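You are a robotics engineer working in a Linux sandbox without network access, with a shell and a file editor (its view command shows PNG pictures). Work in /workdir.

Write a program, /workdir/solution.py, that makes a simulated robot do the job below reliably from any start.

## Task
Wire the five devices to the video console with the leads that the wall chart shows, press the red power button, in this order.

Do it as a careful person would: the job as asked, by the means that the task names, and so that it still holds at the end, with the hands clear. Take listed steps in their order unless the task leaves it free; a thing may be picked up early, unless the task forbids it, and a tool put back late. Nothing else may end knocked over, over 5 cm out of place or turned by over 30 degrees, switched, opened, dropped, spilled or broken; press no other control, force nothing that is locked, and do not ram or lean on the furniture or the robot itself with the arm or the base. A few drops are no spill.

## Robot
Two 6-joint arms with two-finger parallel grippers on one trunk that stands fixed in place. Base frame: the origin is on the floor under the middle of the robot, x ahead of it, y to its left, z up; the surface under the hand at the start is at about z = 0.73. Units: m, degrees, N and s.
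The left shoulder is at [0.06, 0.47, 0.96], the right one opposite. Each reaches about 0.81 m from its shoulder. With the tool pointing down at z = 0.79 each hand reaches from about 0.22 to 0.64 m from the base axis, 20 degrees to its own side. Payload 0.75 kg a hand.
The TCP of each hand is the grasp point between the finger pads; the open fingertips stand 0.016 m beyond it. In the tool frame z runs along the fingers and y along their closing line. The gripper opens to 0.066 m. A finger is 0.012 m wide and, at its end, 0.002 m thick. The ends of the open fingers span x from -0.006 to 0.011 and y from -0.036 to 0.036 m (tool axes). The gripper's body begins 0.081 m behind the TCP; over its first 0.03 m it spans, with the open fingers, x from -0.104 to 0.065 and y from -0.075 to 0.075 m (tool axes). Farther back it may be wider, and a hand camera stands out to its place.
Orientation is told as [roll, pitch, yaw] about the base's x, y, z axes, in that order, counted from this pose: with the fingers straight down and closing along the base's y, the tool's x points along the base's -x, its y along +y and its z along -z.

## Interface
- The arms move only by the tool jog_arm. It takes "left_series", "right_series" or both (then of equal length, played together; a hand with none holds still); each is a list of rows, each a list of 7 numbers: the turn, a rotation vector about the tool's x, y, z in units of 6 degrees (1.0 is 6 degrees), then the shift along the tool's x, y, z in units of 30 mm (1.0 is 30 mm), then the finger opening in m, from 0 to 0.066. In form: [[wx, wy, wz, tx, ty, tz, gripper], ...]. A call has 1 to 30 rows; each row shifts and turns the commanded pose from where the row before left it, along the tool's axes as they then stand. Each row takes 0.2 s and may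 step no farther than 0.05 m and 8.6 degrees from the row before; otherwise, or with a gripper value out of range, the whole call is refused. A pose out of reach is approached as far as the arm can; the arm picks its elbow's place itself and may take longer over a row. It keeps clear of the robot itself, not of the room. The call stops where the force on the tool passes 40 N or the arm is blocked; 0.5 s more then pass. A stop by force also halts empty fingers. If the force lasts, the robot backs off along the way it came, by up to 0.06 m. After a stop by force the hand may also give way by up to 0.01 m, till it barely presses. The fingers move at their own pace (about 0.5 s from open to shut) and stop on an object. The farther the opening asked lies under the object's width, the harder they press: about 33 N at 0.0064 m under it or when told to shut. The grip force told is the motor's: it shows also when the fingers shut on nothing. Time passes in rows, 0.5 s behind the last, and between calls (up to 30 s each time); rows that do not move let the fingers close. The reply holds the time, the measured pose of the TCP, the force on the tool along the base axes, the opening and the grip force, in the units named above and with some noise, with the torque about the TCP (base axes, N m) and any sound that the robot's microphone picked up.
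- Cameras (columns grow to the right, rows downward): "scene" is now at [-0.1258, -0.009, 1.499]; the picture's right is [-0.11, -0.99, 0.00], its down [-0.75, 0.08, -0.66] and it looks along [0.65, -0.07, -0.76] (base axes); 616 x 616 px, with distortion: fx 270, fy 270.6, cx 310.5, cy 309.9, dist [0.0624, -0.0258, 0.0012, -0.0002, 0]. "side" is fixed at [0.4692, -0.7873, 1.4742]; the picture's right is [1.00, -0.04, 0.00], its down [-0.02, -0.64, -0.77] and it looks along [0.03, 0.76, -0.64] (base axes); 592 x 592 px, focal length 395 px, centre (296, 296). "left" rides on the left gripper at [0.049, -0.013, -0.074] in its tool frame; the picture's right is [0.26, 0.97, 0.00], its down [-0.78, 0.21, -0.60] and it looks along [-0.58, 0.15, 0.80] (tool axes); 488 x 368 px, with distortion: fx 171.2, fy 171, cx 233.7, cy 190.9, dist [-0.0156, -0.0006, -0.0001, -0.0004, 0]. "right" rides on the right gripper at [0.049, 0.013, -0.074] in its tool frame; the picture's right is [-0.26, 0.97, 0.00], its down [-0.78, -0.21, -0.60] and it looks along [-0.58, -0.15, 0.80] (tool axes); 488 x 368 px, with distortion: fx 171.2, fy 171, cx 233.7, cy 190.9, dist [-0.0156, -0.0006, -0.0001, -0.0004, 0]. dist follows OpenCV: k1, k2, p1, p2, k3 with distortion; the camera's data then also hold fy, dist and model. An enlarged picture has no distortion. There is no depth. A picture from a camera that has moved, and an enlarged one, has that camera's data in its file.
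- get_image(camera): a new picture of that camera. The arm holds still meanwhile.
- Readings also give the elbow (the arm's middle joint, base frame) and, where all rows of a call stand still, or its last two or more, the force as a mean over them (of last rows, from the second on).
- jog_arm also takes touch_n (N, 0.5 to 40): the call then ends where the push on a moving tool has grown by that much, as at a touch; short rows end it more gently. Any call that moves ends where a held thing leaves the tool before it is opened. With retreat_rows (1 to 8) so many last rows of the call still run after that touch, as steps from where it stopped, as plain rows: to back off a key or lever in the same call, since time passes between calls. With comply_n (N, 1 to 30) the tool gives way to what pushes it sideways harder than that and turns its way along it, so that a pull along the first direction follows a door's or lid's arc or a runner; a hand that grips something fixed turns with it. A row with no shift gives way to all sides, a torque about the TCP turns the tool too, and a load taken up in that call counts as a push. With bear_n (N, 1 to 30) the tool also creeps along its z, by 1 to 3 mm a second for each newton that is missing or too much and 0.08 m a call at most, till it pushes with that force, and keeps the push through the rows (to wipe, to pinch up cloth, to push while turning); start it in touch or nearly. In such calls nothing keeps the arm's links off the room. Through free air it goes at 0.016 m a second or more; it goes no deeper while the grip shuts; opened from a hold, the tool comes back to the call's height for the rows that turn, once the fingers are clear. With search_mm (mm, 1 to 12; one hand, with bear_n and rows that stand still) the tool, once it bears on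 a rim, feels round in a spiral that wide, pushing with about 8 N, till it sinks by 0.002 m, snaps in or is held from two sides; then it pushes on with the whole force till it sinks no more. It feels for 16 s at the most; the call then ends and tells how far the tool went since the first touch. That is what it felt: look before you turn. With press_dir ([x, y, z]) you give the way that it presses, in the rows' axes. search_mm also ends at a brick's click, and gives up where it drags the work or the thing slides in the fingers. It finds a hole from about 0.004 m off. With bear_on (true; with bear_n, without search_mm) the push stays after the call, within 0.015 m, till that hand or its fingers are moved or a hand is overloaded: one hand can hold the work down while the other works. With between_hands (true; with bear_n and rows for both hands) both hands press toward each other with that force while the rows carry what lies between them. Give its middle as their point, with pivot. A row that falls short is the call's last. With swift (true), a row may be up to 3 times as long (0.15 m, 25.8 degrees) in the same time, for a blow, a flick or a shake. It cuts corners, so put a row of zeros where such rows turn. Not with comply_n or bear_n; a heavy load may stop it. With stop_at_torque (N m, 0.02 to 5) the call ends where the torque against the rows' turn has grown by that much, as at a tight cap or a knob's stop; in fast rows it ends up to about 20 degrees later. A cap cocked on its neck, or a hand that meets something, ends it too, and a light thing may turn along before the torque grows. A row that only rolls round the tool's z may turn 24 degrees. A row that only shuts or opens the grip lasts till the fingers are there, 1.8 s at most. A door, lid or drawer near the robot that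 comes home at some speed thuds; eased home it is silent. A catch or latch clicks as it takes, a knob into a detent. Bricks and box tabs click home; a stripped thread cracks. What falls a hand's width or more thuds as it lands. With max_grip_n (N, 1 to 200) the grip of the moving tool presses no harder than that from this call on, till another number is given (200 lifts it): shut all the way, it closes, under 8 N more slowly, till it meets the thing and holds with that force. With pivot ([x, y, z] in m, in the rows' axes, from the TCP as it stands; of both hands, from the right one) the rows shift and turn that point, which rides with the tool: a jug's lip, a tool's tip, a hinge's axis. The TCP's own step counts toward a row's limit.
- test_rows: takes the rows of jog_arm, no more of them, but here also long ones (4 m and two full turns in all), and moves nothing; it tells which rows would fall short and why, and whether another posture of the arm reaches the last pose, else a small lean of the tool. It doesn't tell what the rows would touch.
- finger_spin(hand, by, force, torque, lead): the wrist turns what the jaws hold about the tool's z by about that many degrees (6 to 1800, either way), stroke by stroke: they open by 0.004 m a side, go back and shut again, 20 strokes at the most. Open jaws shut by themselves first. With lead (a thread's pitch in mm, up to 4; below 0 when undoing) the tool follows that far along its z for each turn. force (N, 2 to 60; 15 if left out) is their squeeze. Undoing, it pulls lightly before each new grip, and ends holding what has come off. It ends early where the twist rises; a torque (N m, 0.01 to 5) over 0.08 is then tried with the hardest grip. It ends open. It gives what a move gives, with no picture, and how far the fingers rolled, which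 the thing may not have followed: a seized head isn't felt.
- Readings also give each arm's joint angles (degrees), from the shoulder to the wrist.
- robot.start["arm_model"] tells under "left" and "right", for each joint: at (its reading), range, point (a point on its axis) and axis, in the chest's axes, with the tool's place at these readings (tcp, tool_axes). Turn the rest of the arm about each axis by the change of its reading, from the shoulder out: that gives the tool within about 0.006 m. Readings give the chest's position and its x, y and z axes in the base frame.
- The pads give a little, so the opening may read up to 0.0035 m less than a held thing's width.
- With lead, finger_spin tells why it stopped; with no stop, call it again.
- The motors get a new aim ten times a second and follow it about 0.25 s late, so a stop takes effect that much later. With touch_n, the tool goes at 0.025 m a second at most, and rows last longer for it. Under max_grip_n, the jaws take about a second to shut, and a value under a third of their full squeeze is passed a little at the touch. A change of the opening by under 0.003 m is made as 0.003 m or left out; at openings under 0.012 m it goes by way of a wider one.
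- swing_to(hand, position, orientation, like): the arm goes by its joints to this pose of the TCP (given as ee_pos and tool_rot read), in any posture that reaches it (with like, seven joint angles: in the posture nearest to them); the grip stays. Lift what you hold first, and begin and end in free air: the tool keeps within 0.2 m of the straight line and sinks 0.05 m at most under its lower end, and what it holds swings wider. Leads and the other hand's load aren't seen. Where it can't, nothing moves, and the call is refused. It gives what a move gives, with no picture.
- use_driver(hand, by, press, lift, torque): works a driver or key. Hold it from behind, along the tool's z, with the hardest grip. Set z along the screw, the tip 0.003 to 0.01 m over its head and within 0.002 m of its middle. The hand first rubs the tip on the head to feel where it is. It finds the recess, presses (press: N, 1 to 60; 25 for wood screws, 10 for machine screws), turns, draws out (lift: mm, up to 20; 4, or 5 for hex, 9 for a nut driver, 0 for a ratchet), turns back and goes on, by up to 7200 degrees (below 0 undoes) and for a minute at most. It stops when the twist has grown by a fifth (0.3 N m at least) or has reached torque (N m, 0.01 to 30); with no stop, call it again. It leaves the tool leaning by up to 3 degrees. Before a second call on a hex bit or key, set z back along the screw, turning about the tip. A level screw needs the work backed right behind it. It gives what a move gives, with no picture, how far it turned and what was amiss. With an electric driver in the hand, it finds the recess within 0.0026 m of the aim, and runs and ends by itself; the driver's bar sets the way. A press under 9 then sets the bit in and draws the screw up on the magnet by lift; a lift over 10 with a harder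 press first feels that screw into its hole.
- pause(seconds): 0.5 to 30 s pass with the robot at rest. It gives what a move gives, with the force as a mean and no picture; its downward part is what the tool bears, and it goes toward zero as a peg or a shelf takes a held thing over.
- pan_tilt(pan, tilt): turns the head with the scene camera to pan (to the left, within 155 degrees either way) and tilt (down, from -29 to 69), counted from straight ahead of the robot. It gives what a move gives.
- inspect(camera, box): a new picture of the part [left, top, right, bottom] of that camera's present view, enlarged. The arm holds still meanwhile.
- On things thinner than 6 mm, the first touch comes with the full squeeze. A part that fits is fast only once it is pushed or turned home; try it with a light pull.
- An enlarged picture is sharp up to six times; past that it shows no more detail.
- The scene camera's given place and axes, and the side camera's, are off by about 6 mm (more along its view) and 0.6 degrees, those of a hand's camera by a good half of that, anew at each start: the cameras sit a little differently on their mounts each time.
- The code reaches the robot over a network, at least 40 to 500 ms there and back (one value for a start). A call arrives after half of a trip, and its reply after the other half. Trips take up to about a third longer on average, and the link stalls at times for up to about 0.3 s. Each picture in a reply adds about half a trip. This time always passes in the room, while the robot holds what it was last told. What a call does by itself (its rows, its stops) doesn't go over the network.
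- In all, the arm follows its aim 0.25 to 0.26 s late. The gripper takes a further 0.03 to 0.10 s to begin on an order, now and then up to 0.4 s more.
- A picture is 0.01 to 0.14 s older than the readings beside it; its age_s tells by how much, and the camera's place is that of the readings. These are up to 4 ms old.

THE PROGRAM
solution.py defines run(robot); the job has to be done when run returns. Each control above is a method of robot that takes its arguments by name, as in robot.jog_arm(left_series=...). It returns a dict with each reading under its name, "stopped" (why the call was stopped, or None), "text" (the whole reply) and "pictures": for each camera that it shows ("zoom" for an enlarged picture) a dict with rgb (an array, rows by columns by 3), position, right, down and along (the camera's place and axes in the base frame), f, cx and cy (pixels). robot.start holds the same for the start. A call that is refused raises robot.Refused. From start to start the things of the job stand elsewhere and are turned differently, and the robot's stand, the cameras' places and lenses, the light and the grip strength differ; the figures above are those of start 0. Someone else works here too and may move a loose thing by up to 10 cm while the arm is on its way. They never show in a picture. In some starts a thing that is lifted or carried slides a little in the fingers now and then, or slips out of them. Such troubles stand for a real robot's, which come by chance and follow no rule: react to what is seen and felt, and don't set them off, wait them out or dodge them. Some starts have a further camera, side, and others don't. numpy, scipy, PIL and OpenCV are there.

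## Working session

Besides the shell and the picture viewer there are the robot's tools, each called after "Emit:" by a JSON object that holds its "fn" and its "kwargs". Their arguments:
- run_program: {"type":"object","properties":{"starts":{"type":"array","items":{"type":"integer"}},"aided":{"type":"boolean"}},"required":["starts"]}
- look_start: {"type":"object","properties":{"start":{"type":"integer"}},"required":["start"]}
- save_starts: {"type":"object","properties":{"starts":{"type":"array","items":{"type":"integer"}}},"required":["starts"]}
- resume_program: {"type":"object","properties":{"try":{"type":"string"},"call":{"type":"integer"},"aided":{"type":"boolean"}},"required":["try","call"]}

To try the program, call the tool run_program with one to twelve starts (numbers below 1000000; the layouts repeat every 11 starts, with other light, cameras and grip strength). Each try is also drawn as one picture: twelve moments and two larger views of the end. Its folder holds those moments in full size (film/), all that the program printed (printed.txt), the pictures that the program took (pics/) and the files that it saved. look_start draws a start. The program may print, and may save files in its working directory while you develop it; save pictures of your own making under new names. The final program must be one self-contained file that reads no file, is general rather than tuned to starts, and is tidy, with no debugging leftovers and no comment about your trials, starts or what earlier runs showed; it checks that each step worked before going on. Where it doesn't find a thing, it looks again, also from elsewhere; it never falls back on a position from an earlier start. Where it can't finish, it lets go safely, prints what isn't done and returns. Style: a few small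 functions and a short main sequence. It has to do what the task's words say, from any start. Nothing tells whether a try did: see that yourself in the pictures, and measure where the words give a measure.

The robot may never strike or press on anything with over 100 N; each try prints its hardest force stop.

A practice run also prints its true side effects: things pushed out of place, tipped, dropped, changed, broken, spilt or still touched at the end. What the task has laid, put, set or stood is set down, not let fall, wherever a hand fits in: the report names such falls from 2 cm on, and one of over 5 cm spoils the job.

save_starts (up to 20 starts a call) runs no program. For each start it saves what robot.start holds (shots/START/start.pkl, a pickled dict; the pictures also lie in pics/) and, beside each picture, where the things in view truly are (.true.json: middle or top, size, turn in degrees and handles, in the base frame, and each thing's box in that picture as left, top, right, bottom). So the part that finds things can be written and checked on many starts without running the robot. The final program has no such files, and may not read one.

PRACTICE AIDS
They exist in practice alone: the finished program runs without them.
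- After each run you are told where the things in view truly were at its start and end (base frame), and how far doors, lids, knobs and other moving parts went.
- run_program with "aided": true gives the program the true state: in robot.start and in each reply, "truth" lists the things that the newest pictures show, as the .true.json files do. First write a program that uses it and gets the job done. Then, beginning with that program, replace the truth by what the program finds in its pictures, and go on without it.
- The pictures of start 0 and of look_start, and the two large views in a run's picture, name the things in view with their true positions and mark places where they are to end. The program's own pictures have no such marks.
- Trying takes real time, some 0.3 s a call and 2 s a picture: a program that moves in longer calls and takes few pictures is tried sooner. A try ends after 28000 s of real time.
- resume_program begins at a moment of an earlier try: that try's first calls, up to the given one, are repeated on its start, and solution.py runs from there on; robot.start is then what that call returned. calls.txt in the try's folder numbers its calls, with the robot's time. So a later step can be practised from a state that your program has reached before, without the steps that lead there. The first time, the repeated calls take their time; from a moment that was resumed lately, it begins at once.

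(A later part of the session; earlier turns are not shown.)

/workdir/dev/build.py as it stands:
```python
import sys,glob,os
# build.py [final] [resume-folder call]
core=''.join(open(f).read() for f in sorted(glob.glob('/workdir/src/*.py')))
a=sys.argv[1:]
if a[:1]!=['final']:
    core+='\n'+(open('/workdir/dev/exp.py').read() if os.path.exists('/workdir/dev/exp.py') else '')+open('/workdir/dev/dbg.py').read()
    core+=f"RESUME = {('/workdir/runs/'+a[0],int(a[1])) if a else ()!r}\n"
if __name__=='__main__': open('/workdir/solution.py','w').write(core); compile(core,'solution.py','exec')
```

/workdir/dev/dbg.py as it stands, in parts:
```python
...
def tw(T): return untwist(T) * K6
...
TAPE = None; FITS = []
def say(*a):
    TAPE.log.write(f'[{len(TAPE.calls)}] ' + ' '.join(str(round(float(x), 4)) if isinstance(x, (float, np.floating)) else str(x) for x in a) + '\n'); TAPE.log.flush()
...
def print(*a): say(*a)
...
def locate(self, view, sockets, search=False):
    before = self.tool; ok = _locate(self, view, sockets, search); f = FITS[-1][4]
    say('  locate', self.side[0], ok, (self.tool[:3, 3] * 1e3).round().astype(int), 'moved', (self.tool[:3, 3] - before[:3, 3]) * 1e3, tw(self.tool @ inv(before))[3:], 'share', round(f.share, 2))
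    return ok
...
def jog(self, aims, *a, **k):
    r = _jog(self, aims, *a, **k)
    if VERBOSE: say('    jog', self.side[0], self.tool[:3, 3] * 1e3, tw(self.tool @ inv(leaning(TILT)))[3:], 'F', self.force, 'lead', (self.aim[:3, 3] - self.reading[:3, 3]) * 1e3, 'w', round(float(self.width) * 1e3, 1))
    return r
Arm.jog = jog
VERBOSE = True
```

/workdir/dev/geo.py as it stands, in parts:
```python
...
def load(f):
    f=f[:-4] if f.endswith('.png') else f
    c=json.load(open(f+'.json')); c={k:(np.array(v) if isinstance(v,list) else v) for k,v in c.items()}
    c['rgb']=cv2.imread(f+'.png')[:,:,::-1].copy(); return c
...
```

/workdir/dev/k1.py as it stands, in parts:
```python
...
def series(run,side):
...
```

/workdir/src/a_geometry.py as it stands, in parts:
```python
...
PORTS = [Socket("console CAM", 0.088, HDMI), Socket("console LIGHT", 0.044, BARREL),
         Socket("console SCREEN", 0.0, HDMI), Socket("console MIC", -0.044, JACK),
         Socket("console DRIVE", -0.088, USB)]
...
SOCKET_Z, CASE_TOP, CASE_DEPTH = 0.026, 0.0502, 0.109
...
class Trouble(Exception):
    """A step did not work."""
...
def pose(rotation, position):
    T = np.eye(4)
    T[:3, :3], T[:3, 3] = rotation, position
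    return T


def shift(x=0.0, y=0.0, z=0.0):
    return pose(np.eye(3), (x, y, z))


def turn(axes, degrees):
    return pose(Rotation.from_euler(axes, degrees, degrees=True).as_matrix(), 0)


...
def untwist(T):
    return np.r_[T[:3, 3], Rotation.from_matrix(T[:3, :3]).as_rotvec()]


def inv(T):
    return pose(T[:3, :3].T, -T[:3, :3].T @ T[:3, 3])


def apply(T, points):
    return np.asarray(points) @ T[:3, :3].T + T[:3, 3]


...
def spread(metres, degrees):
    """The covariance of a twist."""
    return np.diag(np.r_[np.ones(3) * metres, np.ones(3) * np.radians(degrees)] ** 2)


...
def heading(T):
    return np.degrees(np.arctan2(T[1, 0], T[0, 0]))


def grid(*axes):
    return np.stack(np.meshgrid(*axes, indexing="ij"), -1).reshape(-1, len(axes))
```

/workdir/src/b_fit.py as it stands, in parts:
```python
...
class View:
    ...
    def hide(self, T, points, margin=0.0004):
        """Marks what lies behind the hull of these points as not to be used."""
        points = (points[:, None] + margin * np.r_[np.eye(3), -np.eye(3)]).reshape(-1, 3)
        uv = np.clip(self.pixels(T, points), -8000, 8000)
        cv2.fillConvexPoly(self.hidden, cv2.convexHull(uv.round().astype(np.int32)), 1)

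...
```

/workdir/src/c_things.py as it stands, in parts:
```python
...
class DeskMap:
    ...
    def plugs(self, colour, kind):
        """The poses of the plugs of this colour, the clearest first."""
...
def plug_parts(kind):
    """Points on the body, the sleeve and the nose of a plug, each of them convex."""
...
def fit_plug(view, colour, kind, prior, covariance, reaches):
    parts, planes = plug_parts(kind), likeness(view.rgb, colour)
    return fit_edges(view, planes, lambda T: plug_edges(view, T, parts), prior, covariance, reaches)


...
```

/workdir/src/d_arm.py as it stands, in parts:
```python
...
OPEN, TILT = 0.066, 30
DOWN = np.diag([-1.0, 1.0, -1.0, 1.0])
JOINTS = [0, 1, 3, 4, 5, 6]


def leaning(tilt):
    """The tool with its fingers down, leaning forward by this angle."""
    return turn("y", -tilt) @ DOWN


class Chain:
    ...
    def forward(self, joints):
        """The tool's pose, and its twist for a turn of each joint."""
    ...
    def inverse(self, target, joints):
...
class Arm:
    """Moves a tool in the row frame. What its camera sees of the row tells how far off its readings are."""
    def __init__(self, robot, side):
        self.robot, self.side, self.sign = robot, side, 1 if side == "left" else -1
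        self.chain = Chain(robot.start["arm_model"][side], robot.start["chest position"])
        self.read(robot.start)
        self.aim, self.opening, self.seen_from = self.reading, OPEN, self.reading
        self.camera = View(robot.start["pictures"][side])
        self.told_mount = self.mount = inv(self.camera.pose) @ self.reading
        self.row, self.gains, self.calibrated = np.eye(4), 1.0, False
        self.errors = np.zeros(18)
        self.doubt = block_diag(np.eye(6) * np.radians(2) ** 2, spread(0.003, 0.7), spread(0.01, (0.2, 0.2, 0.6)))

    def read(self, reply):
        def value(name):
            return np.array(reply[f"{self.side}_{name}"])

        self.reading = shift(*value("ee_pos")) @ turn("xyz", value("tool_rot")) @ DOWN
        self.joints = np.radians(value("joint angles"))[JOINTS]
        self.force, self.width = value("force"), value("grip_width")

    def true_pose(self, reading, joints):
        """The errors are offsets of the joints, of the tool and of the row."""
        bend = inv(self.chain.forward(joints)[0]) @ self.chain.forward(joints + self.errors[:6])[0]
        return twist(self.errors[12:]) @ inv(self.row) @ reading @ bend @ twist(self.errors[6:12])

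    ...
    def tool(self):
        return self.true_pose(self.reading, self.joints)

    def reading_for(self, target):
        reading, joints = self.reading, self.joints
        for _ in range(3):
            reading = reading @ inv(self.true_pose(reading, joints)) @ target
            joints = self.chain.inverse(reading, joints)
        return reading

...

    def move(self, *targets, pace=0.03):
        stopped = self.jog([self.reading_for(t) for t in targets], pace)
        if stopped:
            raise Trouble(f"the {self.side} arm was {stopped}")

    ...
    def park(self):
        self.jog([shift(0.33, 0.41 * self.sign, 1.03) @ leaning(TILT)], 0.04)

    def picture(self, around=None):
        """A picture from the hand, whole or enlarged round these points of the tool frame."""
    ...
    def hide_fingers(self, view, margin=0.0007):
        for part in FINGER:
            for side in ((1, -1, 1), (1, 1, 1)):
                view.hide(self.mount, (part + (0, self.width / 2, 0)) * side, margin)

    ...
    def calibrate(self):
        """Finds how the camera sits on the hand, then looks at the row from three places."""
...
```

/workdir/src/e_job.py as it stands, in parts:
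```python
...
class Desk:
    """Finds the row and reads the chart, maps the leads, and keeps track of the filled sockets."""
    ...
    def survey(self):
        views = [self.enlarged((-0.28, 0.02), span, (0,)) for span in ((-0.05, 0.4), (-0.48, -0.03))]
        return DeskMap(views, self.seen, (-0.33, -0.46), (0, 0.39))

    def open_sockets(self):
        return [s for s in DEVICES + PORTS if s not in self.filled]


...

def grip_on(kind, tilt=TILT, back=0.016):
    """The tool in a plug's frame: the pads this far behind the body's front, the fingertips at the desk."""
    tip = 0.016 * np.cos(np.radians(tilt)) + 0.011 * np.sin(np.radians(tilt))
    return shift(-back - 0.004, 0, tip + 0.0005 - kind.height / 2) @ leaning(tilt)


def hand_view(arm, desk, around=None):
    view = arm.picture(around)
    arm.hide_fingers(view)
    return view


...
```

View /workdir/tmp/a.png

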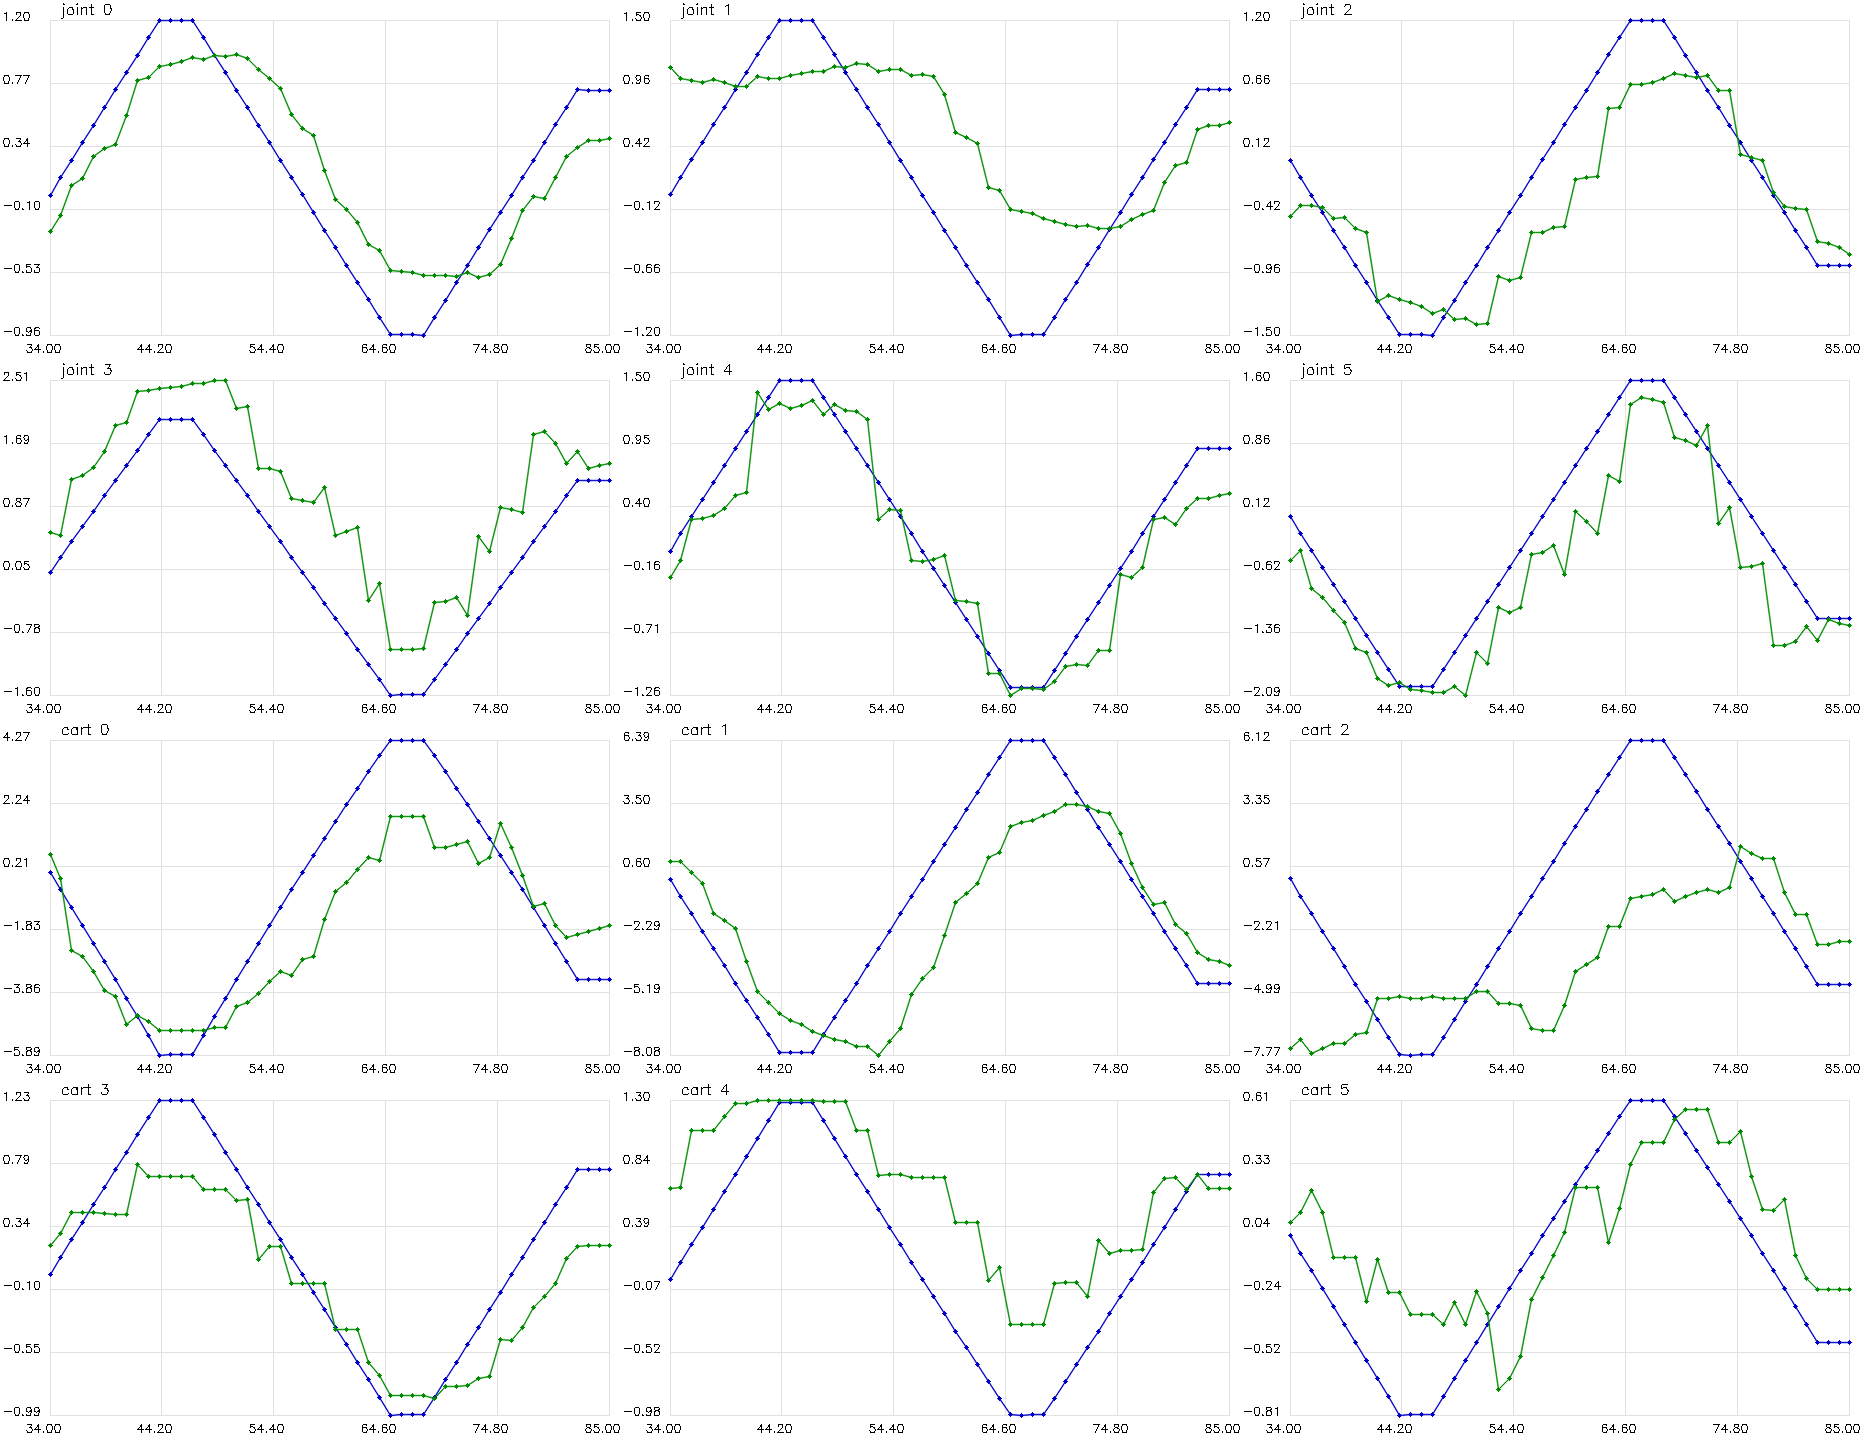

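```bash
cd /workdir && cat > dev/k3.py <<'E'
import sys; sys.path.insert(0,'dev'); sys.argv=['x']
from k1 import *
S=[s for s in series('010_start0','left') if 92<=s[0]<=107]
L=np.array([s[2] for s in S]); Tq=np.array([s[3] for s in S])
K=[]
for j in range(6):
    p=np.polyfit(Tq[:,j],L[:,j],1); print(j,-1/p[0],np.corrcoef(L[:,j],Tq[:,j])[0,1]); 
t=pickle.load(open('runs/010_start0/tape.pkl','rb'))
class R: start=t['start']
arm=Arm(R,'left'); T,J=arm.chain.forward(S[-1][1]); Jb=block_diag(T[:3,:3],T[:3,:3])@J
for K in ([100,330,280,90,110,20],[100,265,227,78,100,20]):
    C=Jb@np.diag(1/np.array(K))@Jb.T
    print(C[:3,:3]*1e3,np.degrees(C[3:,:3]),sep='\n')
    print('pred',C[:,:3]@np.array([16.2,-3.4,-4.5])*[1e3,1e3,1e3,57.3,57.3,57.3])
print('seen',Jb@(L[-2:].mean(0)-L[:3].mean(0))*[1e3,1e3,1e3,57.3,57.3,57.3])
print('dq per mm x,y,z',np.degrees(np.linalg.inv(Jb)[:,:3].T*1e-3)*10)
E
python3 dev/k3.py
```

```text
0 102.84787814419782 -0.9813903397117688
1 124.43058009768173 -0.6444989554398468
2 248.58627254090504 -0.9287393758303352
3 72.52223149907054 -0.9070796189377104
4 139.1384570111461 -0.9302572548610516
5 20.418579271086582 -0.6196098324678214
[[ 1.30  0.86  0.59]
 [ 0.86  2.53 -0.48]
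 [ 0.59 -0.48  1.14]]
[[-0.05  0.14 -0.09]
 [-0.10  0.08 -0.13]
 [ 0.11  0.28 -0.03]]
pred [15.42  7.47  6.11 -0.91 -1.31  0.99]
[[ 1.40  0.78  0.73]
 [ 0.78  2.63 -0.59]
 [ 0.73 -0.59  1.41]]
[[-0.06  0.16 -0.11]
 [-0.12  0.09 -0.16]
 [ 0.11  0.28 -0.03]]
pred [16.79  6.33  7.45 -1.06 -1.56  0.88]
seen [15.53  5.44  8.51 -0.77 -1.62  0.28]
dq per mm x,y,z [[-0.81  1.04 -2.18  1.51  0.55 -2.38]
 [-0.99 -0.85  1.79 -0.73 -1.17  0.05]
 [ 0.00 -1.32  0.09  1.35  0.96 -1.55]]
```

```bash
cd /workdir && python3 - <<'E'
s=open('src/d_arm.py').read()
s=s.replace('''JOINTS = [0, 1, 3, 4, 5, 6]
''','''JOINTS = [0, 1, 3, 4, 5, 6]
STIFFNESS = np.array([100, 265, 227, 78, 110, 20])
FRICTION = np.radians([0.35, 0.68, 0.36, 0.12, 0.12, 0.1])
SAG = np.radians([0, -0.4, 0.25, -0.85, 0.1, 0.45])
''')
s=s.replace('''        self.errors = np.zeros(18)
''','''        self.errors, self.lag, self.target = np.zeros(18), np.zeros(3), self.reading
''')
a=s.index('    def reading_for'); b=s.index('    def jog')
s=s[:a]+'''    def aim_for(self, target, before, push):
        """The command that brings the soft joints from one pose to the next, and makes them push there."""
        reading, joints = self.reading, self.joints
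        for _ in range(3):
            reading = reading @ inv(self.true_pose(reading, joints)) @ shift(*self.lag) @ target
            joints = self.chain.inverse(reading, joints)
        T, slopes = self.chain.forward(joints)
        way = np.linalg.lstsq(slopes, -untwist(inv(target) @ before), rcond=None)[0]
        lead = SAG * (1, 1, 1, self.sign, 1, self.sign) + FRICTION * np.clip(way / 0.001, -1, 1)
        lead += slopes[:3].T @ target[0, :3] * push / STIFFNESS
        return reading @ inv(T) @ self.chain.forward(joints + lead)[0]

'''+s[b:]
a=s.index('    def move'); b=s.index('    def grip')
s=s[:a]+'''    def move(self, *targets, pace=0.03, push=0.0):
        """Goes through these poses, and pushes toward the row with so many newtons."""
        befores = [pose(self.target[:3, :3], self.tool[:3, 3]), *targets]
        stopped = self.jog([self.aim_for(*pair, push) for pair in zip(targets, befores)], pace)
        self.target = targets[-1]
        if stopped:
            raise Trouble(f"the {self.side} arm was {stopped}")

    def glide(self, *targets):
        """Goes through free air step by step, and makes up for the miss of each step in the next."""
        for target in targets:
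            self.move(target, pace=0.004)
            self.lag = np.clip(self.lag + (target - self.tool)[:3, 3], -0.008, 0.008)

'''+s[b:]
s=s.replace('''        self.jog([shift(0.33, 0.41 * self.sign, 1.03) @ leaning(TILT)], 0.04)
''','''        self.lag, self.target = np.zeros(3), leaning(TILT)
        self.jog([shift(0.33, 0.41 * self.sign, 1.03) @ self.target], 0.04)
''')
open('src/d_arm.py','w').write(s)
s=open('src/e_job.py').read()
s=s[:s.index('def hand_view')]+'''def look_at_row(arm, desk, held=None, kind=None):
    view = arm.picture()
    arm.hide_fingers(view)
    for part in plug_parts(kind) if kind else []:
        view.hide(arm.mount @ held, part)
    for socket in desk.filled:
        for part in plug_parts(socket.kind):
            view.hide(arm.mount @ inv(arm.tool) @ shift(0, socket.y, SOCKET_Z), part)
    arm.locate(view, desk.open_sockets())
    return view


def spot(arm, desk, colour, kind, plug):
    """Finds a lying plug with the hand's camera."""
    look_at_row(arm, desk)
    view = arm.picture(apply(inv(arm.tool) @ plug, grid((-0.06, 0.03), (-0.035, 0.035), (0,))))
    arm.hide_fingers(view)
    seen = arm.mount @ inv(arm.tool)
    fit = fit_plug(view, colour, kind, seen @ plug, spread((0.005, 0.005, 0.003), (0.5, 1, 5)), (24, 16, 10, 6, 4, 3))
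    found = inv(seen) @ fit.pose
    print('spot', tw(inv(plug) @ found), fit.share)
    note('lying', arm, colour, found)
    if fit.share < 0.5:
        raise Trouble(f"the {colour} plug is no longer where it lay")
    return shift(*found[:2, 3], kind.height / 2) @ turn("z", heading(found))


def pick(arm, desk, colour, kind, plug):
    grip = grip_on(kind)
    arm.opening = OPEN
    arm.move(shift(z=0.1) @ plug @ grip, shift(z=0.04) @ plug @ grip)
    plug = spot(arm, desk, colour, kind, plug)
    arm.opening = kind.width + 0.011
    arm.glide(*[shift(z=z) @ plug @ grip for z in (0.025, 0.017, 0.011)])
    arm.move(shift(z=-0.001) @ plug @ grip, pace=0.003)
    print("down", tw(plug @ grip @ inv(arm.tool) @ shift(*arm.tool[:3, 3]))[:3] - arm.tool[:3, 3] * 1e3, arm.force)
    arm.grip(0)
    held = inv(arm.tool) @ plug
    held = shift(held[0, 3], 0, held[2, 3]) @ pose(inv(grip)[:3, :3], 0)
    print("held", tw(grip @ held), arm.width)
    if abs(arm.width + 0.001 - kind.width) > 0.002:
        raise Trouble(f"the {colour} plug was not gripped")
    return held


def held_fit(arm, colour, kind, held):
    view = arm.picture(apply(held, grid((-0.045, 0.03), (-0.03, 0.03), (0,))))
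    fit = fit_plug(view, colour, kind, arm.mount @ held, spread((0.003, 0.002, 0.002), (1, 2, 1.5)), (16, 12, 8, 5, 3, 3))
    print("fit", tw(inv(arm.mount @ held) @ fit.pose), fit.share)
    note('held', arm, colour, arm.tool @ inv(arm.mount) @ fit.pose)
    return inv(arm.mount) @ fit.pose


def carry(arm, held, goal):
    """Takes a plug over the leads, low and clear of the row, to above the goal."""
    start = arm.tool @ held
    stops = [start, shift(min(start[0, 3] + 0.07, 0) - start[0, 3] - 0.07) @ start,
             shift(min(goal[0, 3] + 0.05, 0) - goal[0, 3] - 0.05) @ goal, goal]
    arm.move(*[shift(z=0.046 - T[2, 3]) @ T @ inv(held) for T in stops], pace=0.02)


def insert(arm, desk, colour, kind, held, socket):
    def at(depth, aside=(0, 0)):
        return shift(depth - kind.nose, socket.y + aside[0], SOCKET_Z + aside[1]) @ inv(held)

    def tip():
        return tw(inv(shift(0, socket.y, SOCKET_Z)) @ arm.tool @ held @ shift(kind.nose))

    carry(arm, held, at(-0.03) @ held)
    arm.move(at(-0.03), pace=0.01)
    arm.glide(at(-0.016))
    for aside in ((0, 0), (0, 0.001), (0, -0.001), (0.001, 0), (-0.001, 0), (0, 0.002), (0, -0.002)):
        look_at_row(arm, desk, held, kind)
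        held = held_fit(arm, colour, kind, held)
        for gap in (0.011, 0.007, 0.0045, 0.002):
            arm.glide(at(-gap, aside))
            print('  glide', tip())
        arm.move(at(0.004, aside), pace=0.002)
        print('touch', aside, tip(), arm.force)
        arm.move(at(0.004, aside), pace=0.002, push=4)
        print('light', tip(), arm.force)
        if tip()[0] > 3.5:
            break
        arm.move(at(-0.03, aside), at(-0.016, aside), pace=0.006)
    else:
        raise Trouble(f"the {colour} plug did not find the {socket.name} socket")
    aside = tip()[1:3] / 1000
    for push in (8, 12, 16, 20, 24, 28, 32):
        arm.move(at(min(tip()[0] / 1000 + 0.001, kind.nose), aside), pace=0.004, push=push)
        print('push', push, tip(), arm.force)
    arm.move(at(tip()[0] / 1000, aside), pace=0.008)
    print('slack', tip(), arm.force)
    look_at_row(arm, desk, held, kind)
    held = held_fit(arm, colour, kind, held)
    print('home', tip())
    arm.grip(kind.width + 0.01)
    arm.move(shift(-0.01, 0, 0.03) @ arm.tool, pace=0.01)
    desk.filled[socket] = colour
    plug = shift(0, socket.y, SOCKET_Z)
    arm.opening = OPEN
    arm.move(shift(-0.01, 0, 0.01) @ arm.target, pace=0.01)
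    look_at_row(arm, desk)
    view = arm.picture(apply(inv(arm.tool) @ plug, grid((-0.06, 0.03), (-0.035, 0.035), (0,))))
    arm.hide_fingers(view)
    seen = arm.mount @ inv(arm.tool)
    fit = fit_plug(view, colour, kind, seen @ plug, spread(0.005, 2), (24, 16, 10, 6, 4, 3))
    print('inserted', tw(inv(seen @ plug) @ fit.pose), fit.share)
    note('in', arm, colour, inv(seen) @ fit.pose)


def run(robot):
    arms = [Arm(robot, side) for side in ("left", "right")]
    for arm in arms:
        arm.park()
    desk = Desk(robot)
    for arm in arms:
        arm.row = desk.row
    for arm, colour, k, j in ((arms[0], "red", 0, 0), (arms[0], "yellow", 0, 0), (arms[0], "green", 0, None), (arms[1], "white", -1, 0), (arms[1], "blue", -1, 0)):
        lying = desk.survey()
        kind = desk.wiring[colour][0].kind
        if not arm.calibrated:
            arm.calibrate()
        plug = sorted(lying.plugs(colour, kind)[:2], key=lambda p: -p[1, 3])[k]
        socket = desk.wiring[colour][j] if j is not None else PORTS[3]
        print('=====', colour, socket.name, tw(plug))
        if j is None:
            continue
        try:
            held = pick(arm, desk, colour, kind, plug)
            insert(arm, desk, colour, kind, held, socket)
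        except Trouble as trouble:
            print(trouble)
            arm.grip(0.04)
        arm.move(shift(-0.04, 0, 0.08) @ arm.target)
        arm.park()
'''
open('src/e_job.py','w').write(s)
s=open('dev/dbg.py').read()
s=s.replace("VERBOSE = True",'''VERBOSE = False
def note(tag, arm, colour, plug):
    r = TAPE.calls[-1][2]; t = [x for x in r.get('truth') or [] if x.get('name') == colour + ' plug']
    if t:
        mid = apply(plug, (-0.014, 0, 0)); m = [apply(inv(arm.row), x['middle']) for x in t]; k = int(np.argmin([np.linalg.norm(p - mid) for p in m]))
        say('   truth', tag, 'est', mid * 1e3, 'true', m[k] * 1e3, 'est-true', (mid - m[k]) * 1e3, 'base', np.array(t[k]['middle']) * 1e3)
''')
open('dev/dbg.py','w').write(s)
E
echo > dev/exp.py; python3 - <<'E'
import pickle
t=pickle.load(open('/workdir/runs/009_start0/tape.pkl','rb'))
print(t['calls'][-1][2]['truth'])
E
python3 dev/build.py
```

```text
[{'name': 'yellow lead', 'centre': [0.317, -0.094, 0.732], 'corners': [[0.239, -0.098, 0.732], [0.257, -0.148, 0.732], [0.426, -0.082, 0.736], [0.395, -0.017, 0.736]], 'top_z': 0.736}, {'name': 'yellow plug', 'centre': [0.415, -0.008, 0.736], 'size': [0.012, 0.012, 0.048], 'yaw': -64.0, 'tilt': 90, 'foot_top_z': [0.73, 0.742]}, {'name': 'yellow plug', 'centre': [0.446, -0.073, 0.736], 'size': [0.012, 0.012, 0.048], 'yaw': -64.0, 'tilt': 90, 'foot_top_z': [0.73, 0.742]}, {'name': 'red lead', 'centre': [0.364, 0.217, 0.736], 'corners': [[0.286, 0.226, 0.732], [0.305, 0.171, 0.732], [0.484, 0.174, 0.755], [0.441, 0.301, 0.735]], 'top_z': 0.755}, {'name': 'red plug', 'centre': [0.462, 0.307, 0.735], 'size': [0.02, 0.011, 0.047], 'yaw': -75.0, 'tilt': 90, 'foot_top_z': [0.73, 0.741]}, {'name': 'red plug', 'centre': [0.506, 0.175, 0.756], 'size': [0.02, 0.011, 0.047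], 'yaw': -90.0, 'tilt': 94, 'foot_top_z': [0.749, 0.764]}, {'name': 'green lead', 'centre': [0.345, 0.039, 0.732], 'corners': [[0.264, 0.024, 0.732], [0.285, -0.021, 0.732], [0.453, 0.06, 0.736], [0.416, 0.122, 0.736]], 'top_z': 0.736}, {'name': 'green plug', 'centre': [0.437, 0.134, 0.736], 'size': [0.012, 0.012, 0.052], 'yaw': -59.0, 'tilt': 90, 'foot_top_z': [0.73, 0.742]}, {'name': 'green plug', 'centre': [0.473, 0.072, 0.736], 'size': [0.012, 0.012, 0.052], 'yaw': -59.0, 'tilt': 90, 'foot_top_z': [0.73, 0.742]}, {'name': 'blue lead', 'centre': [0.295, -0.353, 0.732], 'corners': [[0.212, -0.355, 0.732], [0.235, -0.407, 0.732], [0.404, -0.348, 0.735], [0.378, -0.282, 0.735]], 'top_z': 0.735}, {'name': 'blue plug', 'centre': [0.398, -0.274, 0.735], 'size': [0.02, 0.011, 0.047], 'yaw': -68.0, 'tilt': 90, 'foot_top_z': [0.73, 0.741]}, {'name': 'blue plug', 'centre': [0.424, -0.34, 0.735], 'size': [0.02, 0.011, 0.047], 'yaw': -68.0, 'tilt': 90, 'foot_top_z': [0.73, 0.741]}, {'name': 'white lead', 'centre': [0.289, -0.223, 0.732], 'corners': [[0.208, -0.235, 0.732], [0.227, -0.28, 0.732], [0.398, -0.206, 0.735], [0.363, -0.143, 0.735]], 'top_z': 0.735}, {'name': 'white plug', 'centre': [0.382, -0.133, 0.735], 'size': [0.016, 0.01, 0.047], 'yaw': -62.0, 'tilt': 90, 'foot_top_z': [0.73, 0.74]}, {'name': 'white plug', 'centre': [0.416, -0.196, 0.735], 'size': [0.016, 0.01, 0.047], 'yaw': -62.0, 'tilt': 90, 'foot_top_z': [0.73, 0.74]}, {'name': 'red power button', 'centre': [0.591, -0.063, 0.789], 'moves': 'slides', 'axis': [0.0, 0.0, -1.0], 'now': -0.0, 'shut_open': [0.0, 0.003]}]
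```

```bash
cd /workdir && sed -i "s/x\['middle'\]/x['centre']/; s/t\[k\]\['middle'\]/t[k]['centre']/; s/mid = apply(plug, (-0.014, 0, 0))/mid = apply(plug, (t[0]['size'][2] \/ 2 - 0.038, 0, 0))/" dev/dbg.py && python3 dev/build.py
```

```text
(no output)
```

Emit:
{"fn": "run_program", "kwargs": {"starts": [0], "aided": true}}

```text
start 0: the program ran to its end; ended at 369 s after 254 calls; force stops 0; side effects: none; picture: runs/011_start0/film.png
truly, at the start (base frame, m): yellow lead middle [0.317, -0.094, 0.732]; yellow plug middle [0.415, -0.008, 0.736], turned -64.0 degrees; yellow plug middle [0.446, -0.073, 0.736], turned -64.0 degrees; red lead middle [0.35, 0.24, 0.732]; red plug middle [0.462, 0.307, 0.735], turned -75.0 degrees; red plug middle [0.48, 0.237, 0.735], turned -75.0 degrees; green lead middle [0.345, 0.039, 0.732]; green plug middle [0.437, 0.134, 0.736], turned -59.0 degrees; green plug middle [0.473, 0.072, 0.736], turned -59.0 degrees; blue lead middle [0.295, -0.353, 0.732]; blue plug middle [0.398, -0.274, 0.735], turned -68.0 degrees; blue plug middle [0.424, -0.34, 0.735], turned -68.0 degrees; white lead middle [0.289, -0.223, 0.732]; white plug middle [0.382, -0.133, 0.735], turned -62.0 degrees; white plug middle [0.416, -0.196, 0.735], turned -62.0 degrees; red power button middle [0.591, -0.063, 0.789], slid to -0.0 (shut 0.0, open 0.003)
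truly, at the end (base frame, m): yellow lead middle [0.354, 0.158, 0.739]; yellow plug middle [0.511, 0.262, 0.758], turned -90.0 degrees; yellow plug middle [0.38, -0.021, 0.736], turned -148.0 degrees; red lead middle [0.37, 0.214, 0.733]; red plug middle [0.485, 0.176, 0.736], turned -106.0 degrees; red plug middle [0.483, 0.236, 0.735], turned -56.0 degrees; green lead middle [0.372, 0.131, 0.732]; green plug middle [0.499, 0.146, 0.736], turned -91.0 degrees; green plug middle [0.493, 0.071, 0.736], turned -91.0 degrees; blue lead middle [0.36, -0.304, 0.733]; blue plug middle [0.424, -0.222, 0.735], turned -69.0 degrees; blue plug middle [0.484, -0.232, 0.735], turned -55.0 degrees; white lead middle [0.334, -0.279, 0.733]; white plug middle [0.384, -0.133, 0.735], turned -44.0 degrees; white plug middle [0.491, -0.316, 0.735], turned -84.0 degrees; red power button middle [0.591, -0.063, 0.789], slid to -0.0 (shut 0.0, open 0.003)
truly, parts that move: red power button slides from 0 (shut) to 3 (open) mm: -0 at the start, -0 to -0 on the way, -0 at the end
```

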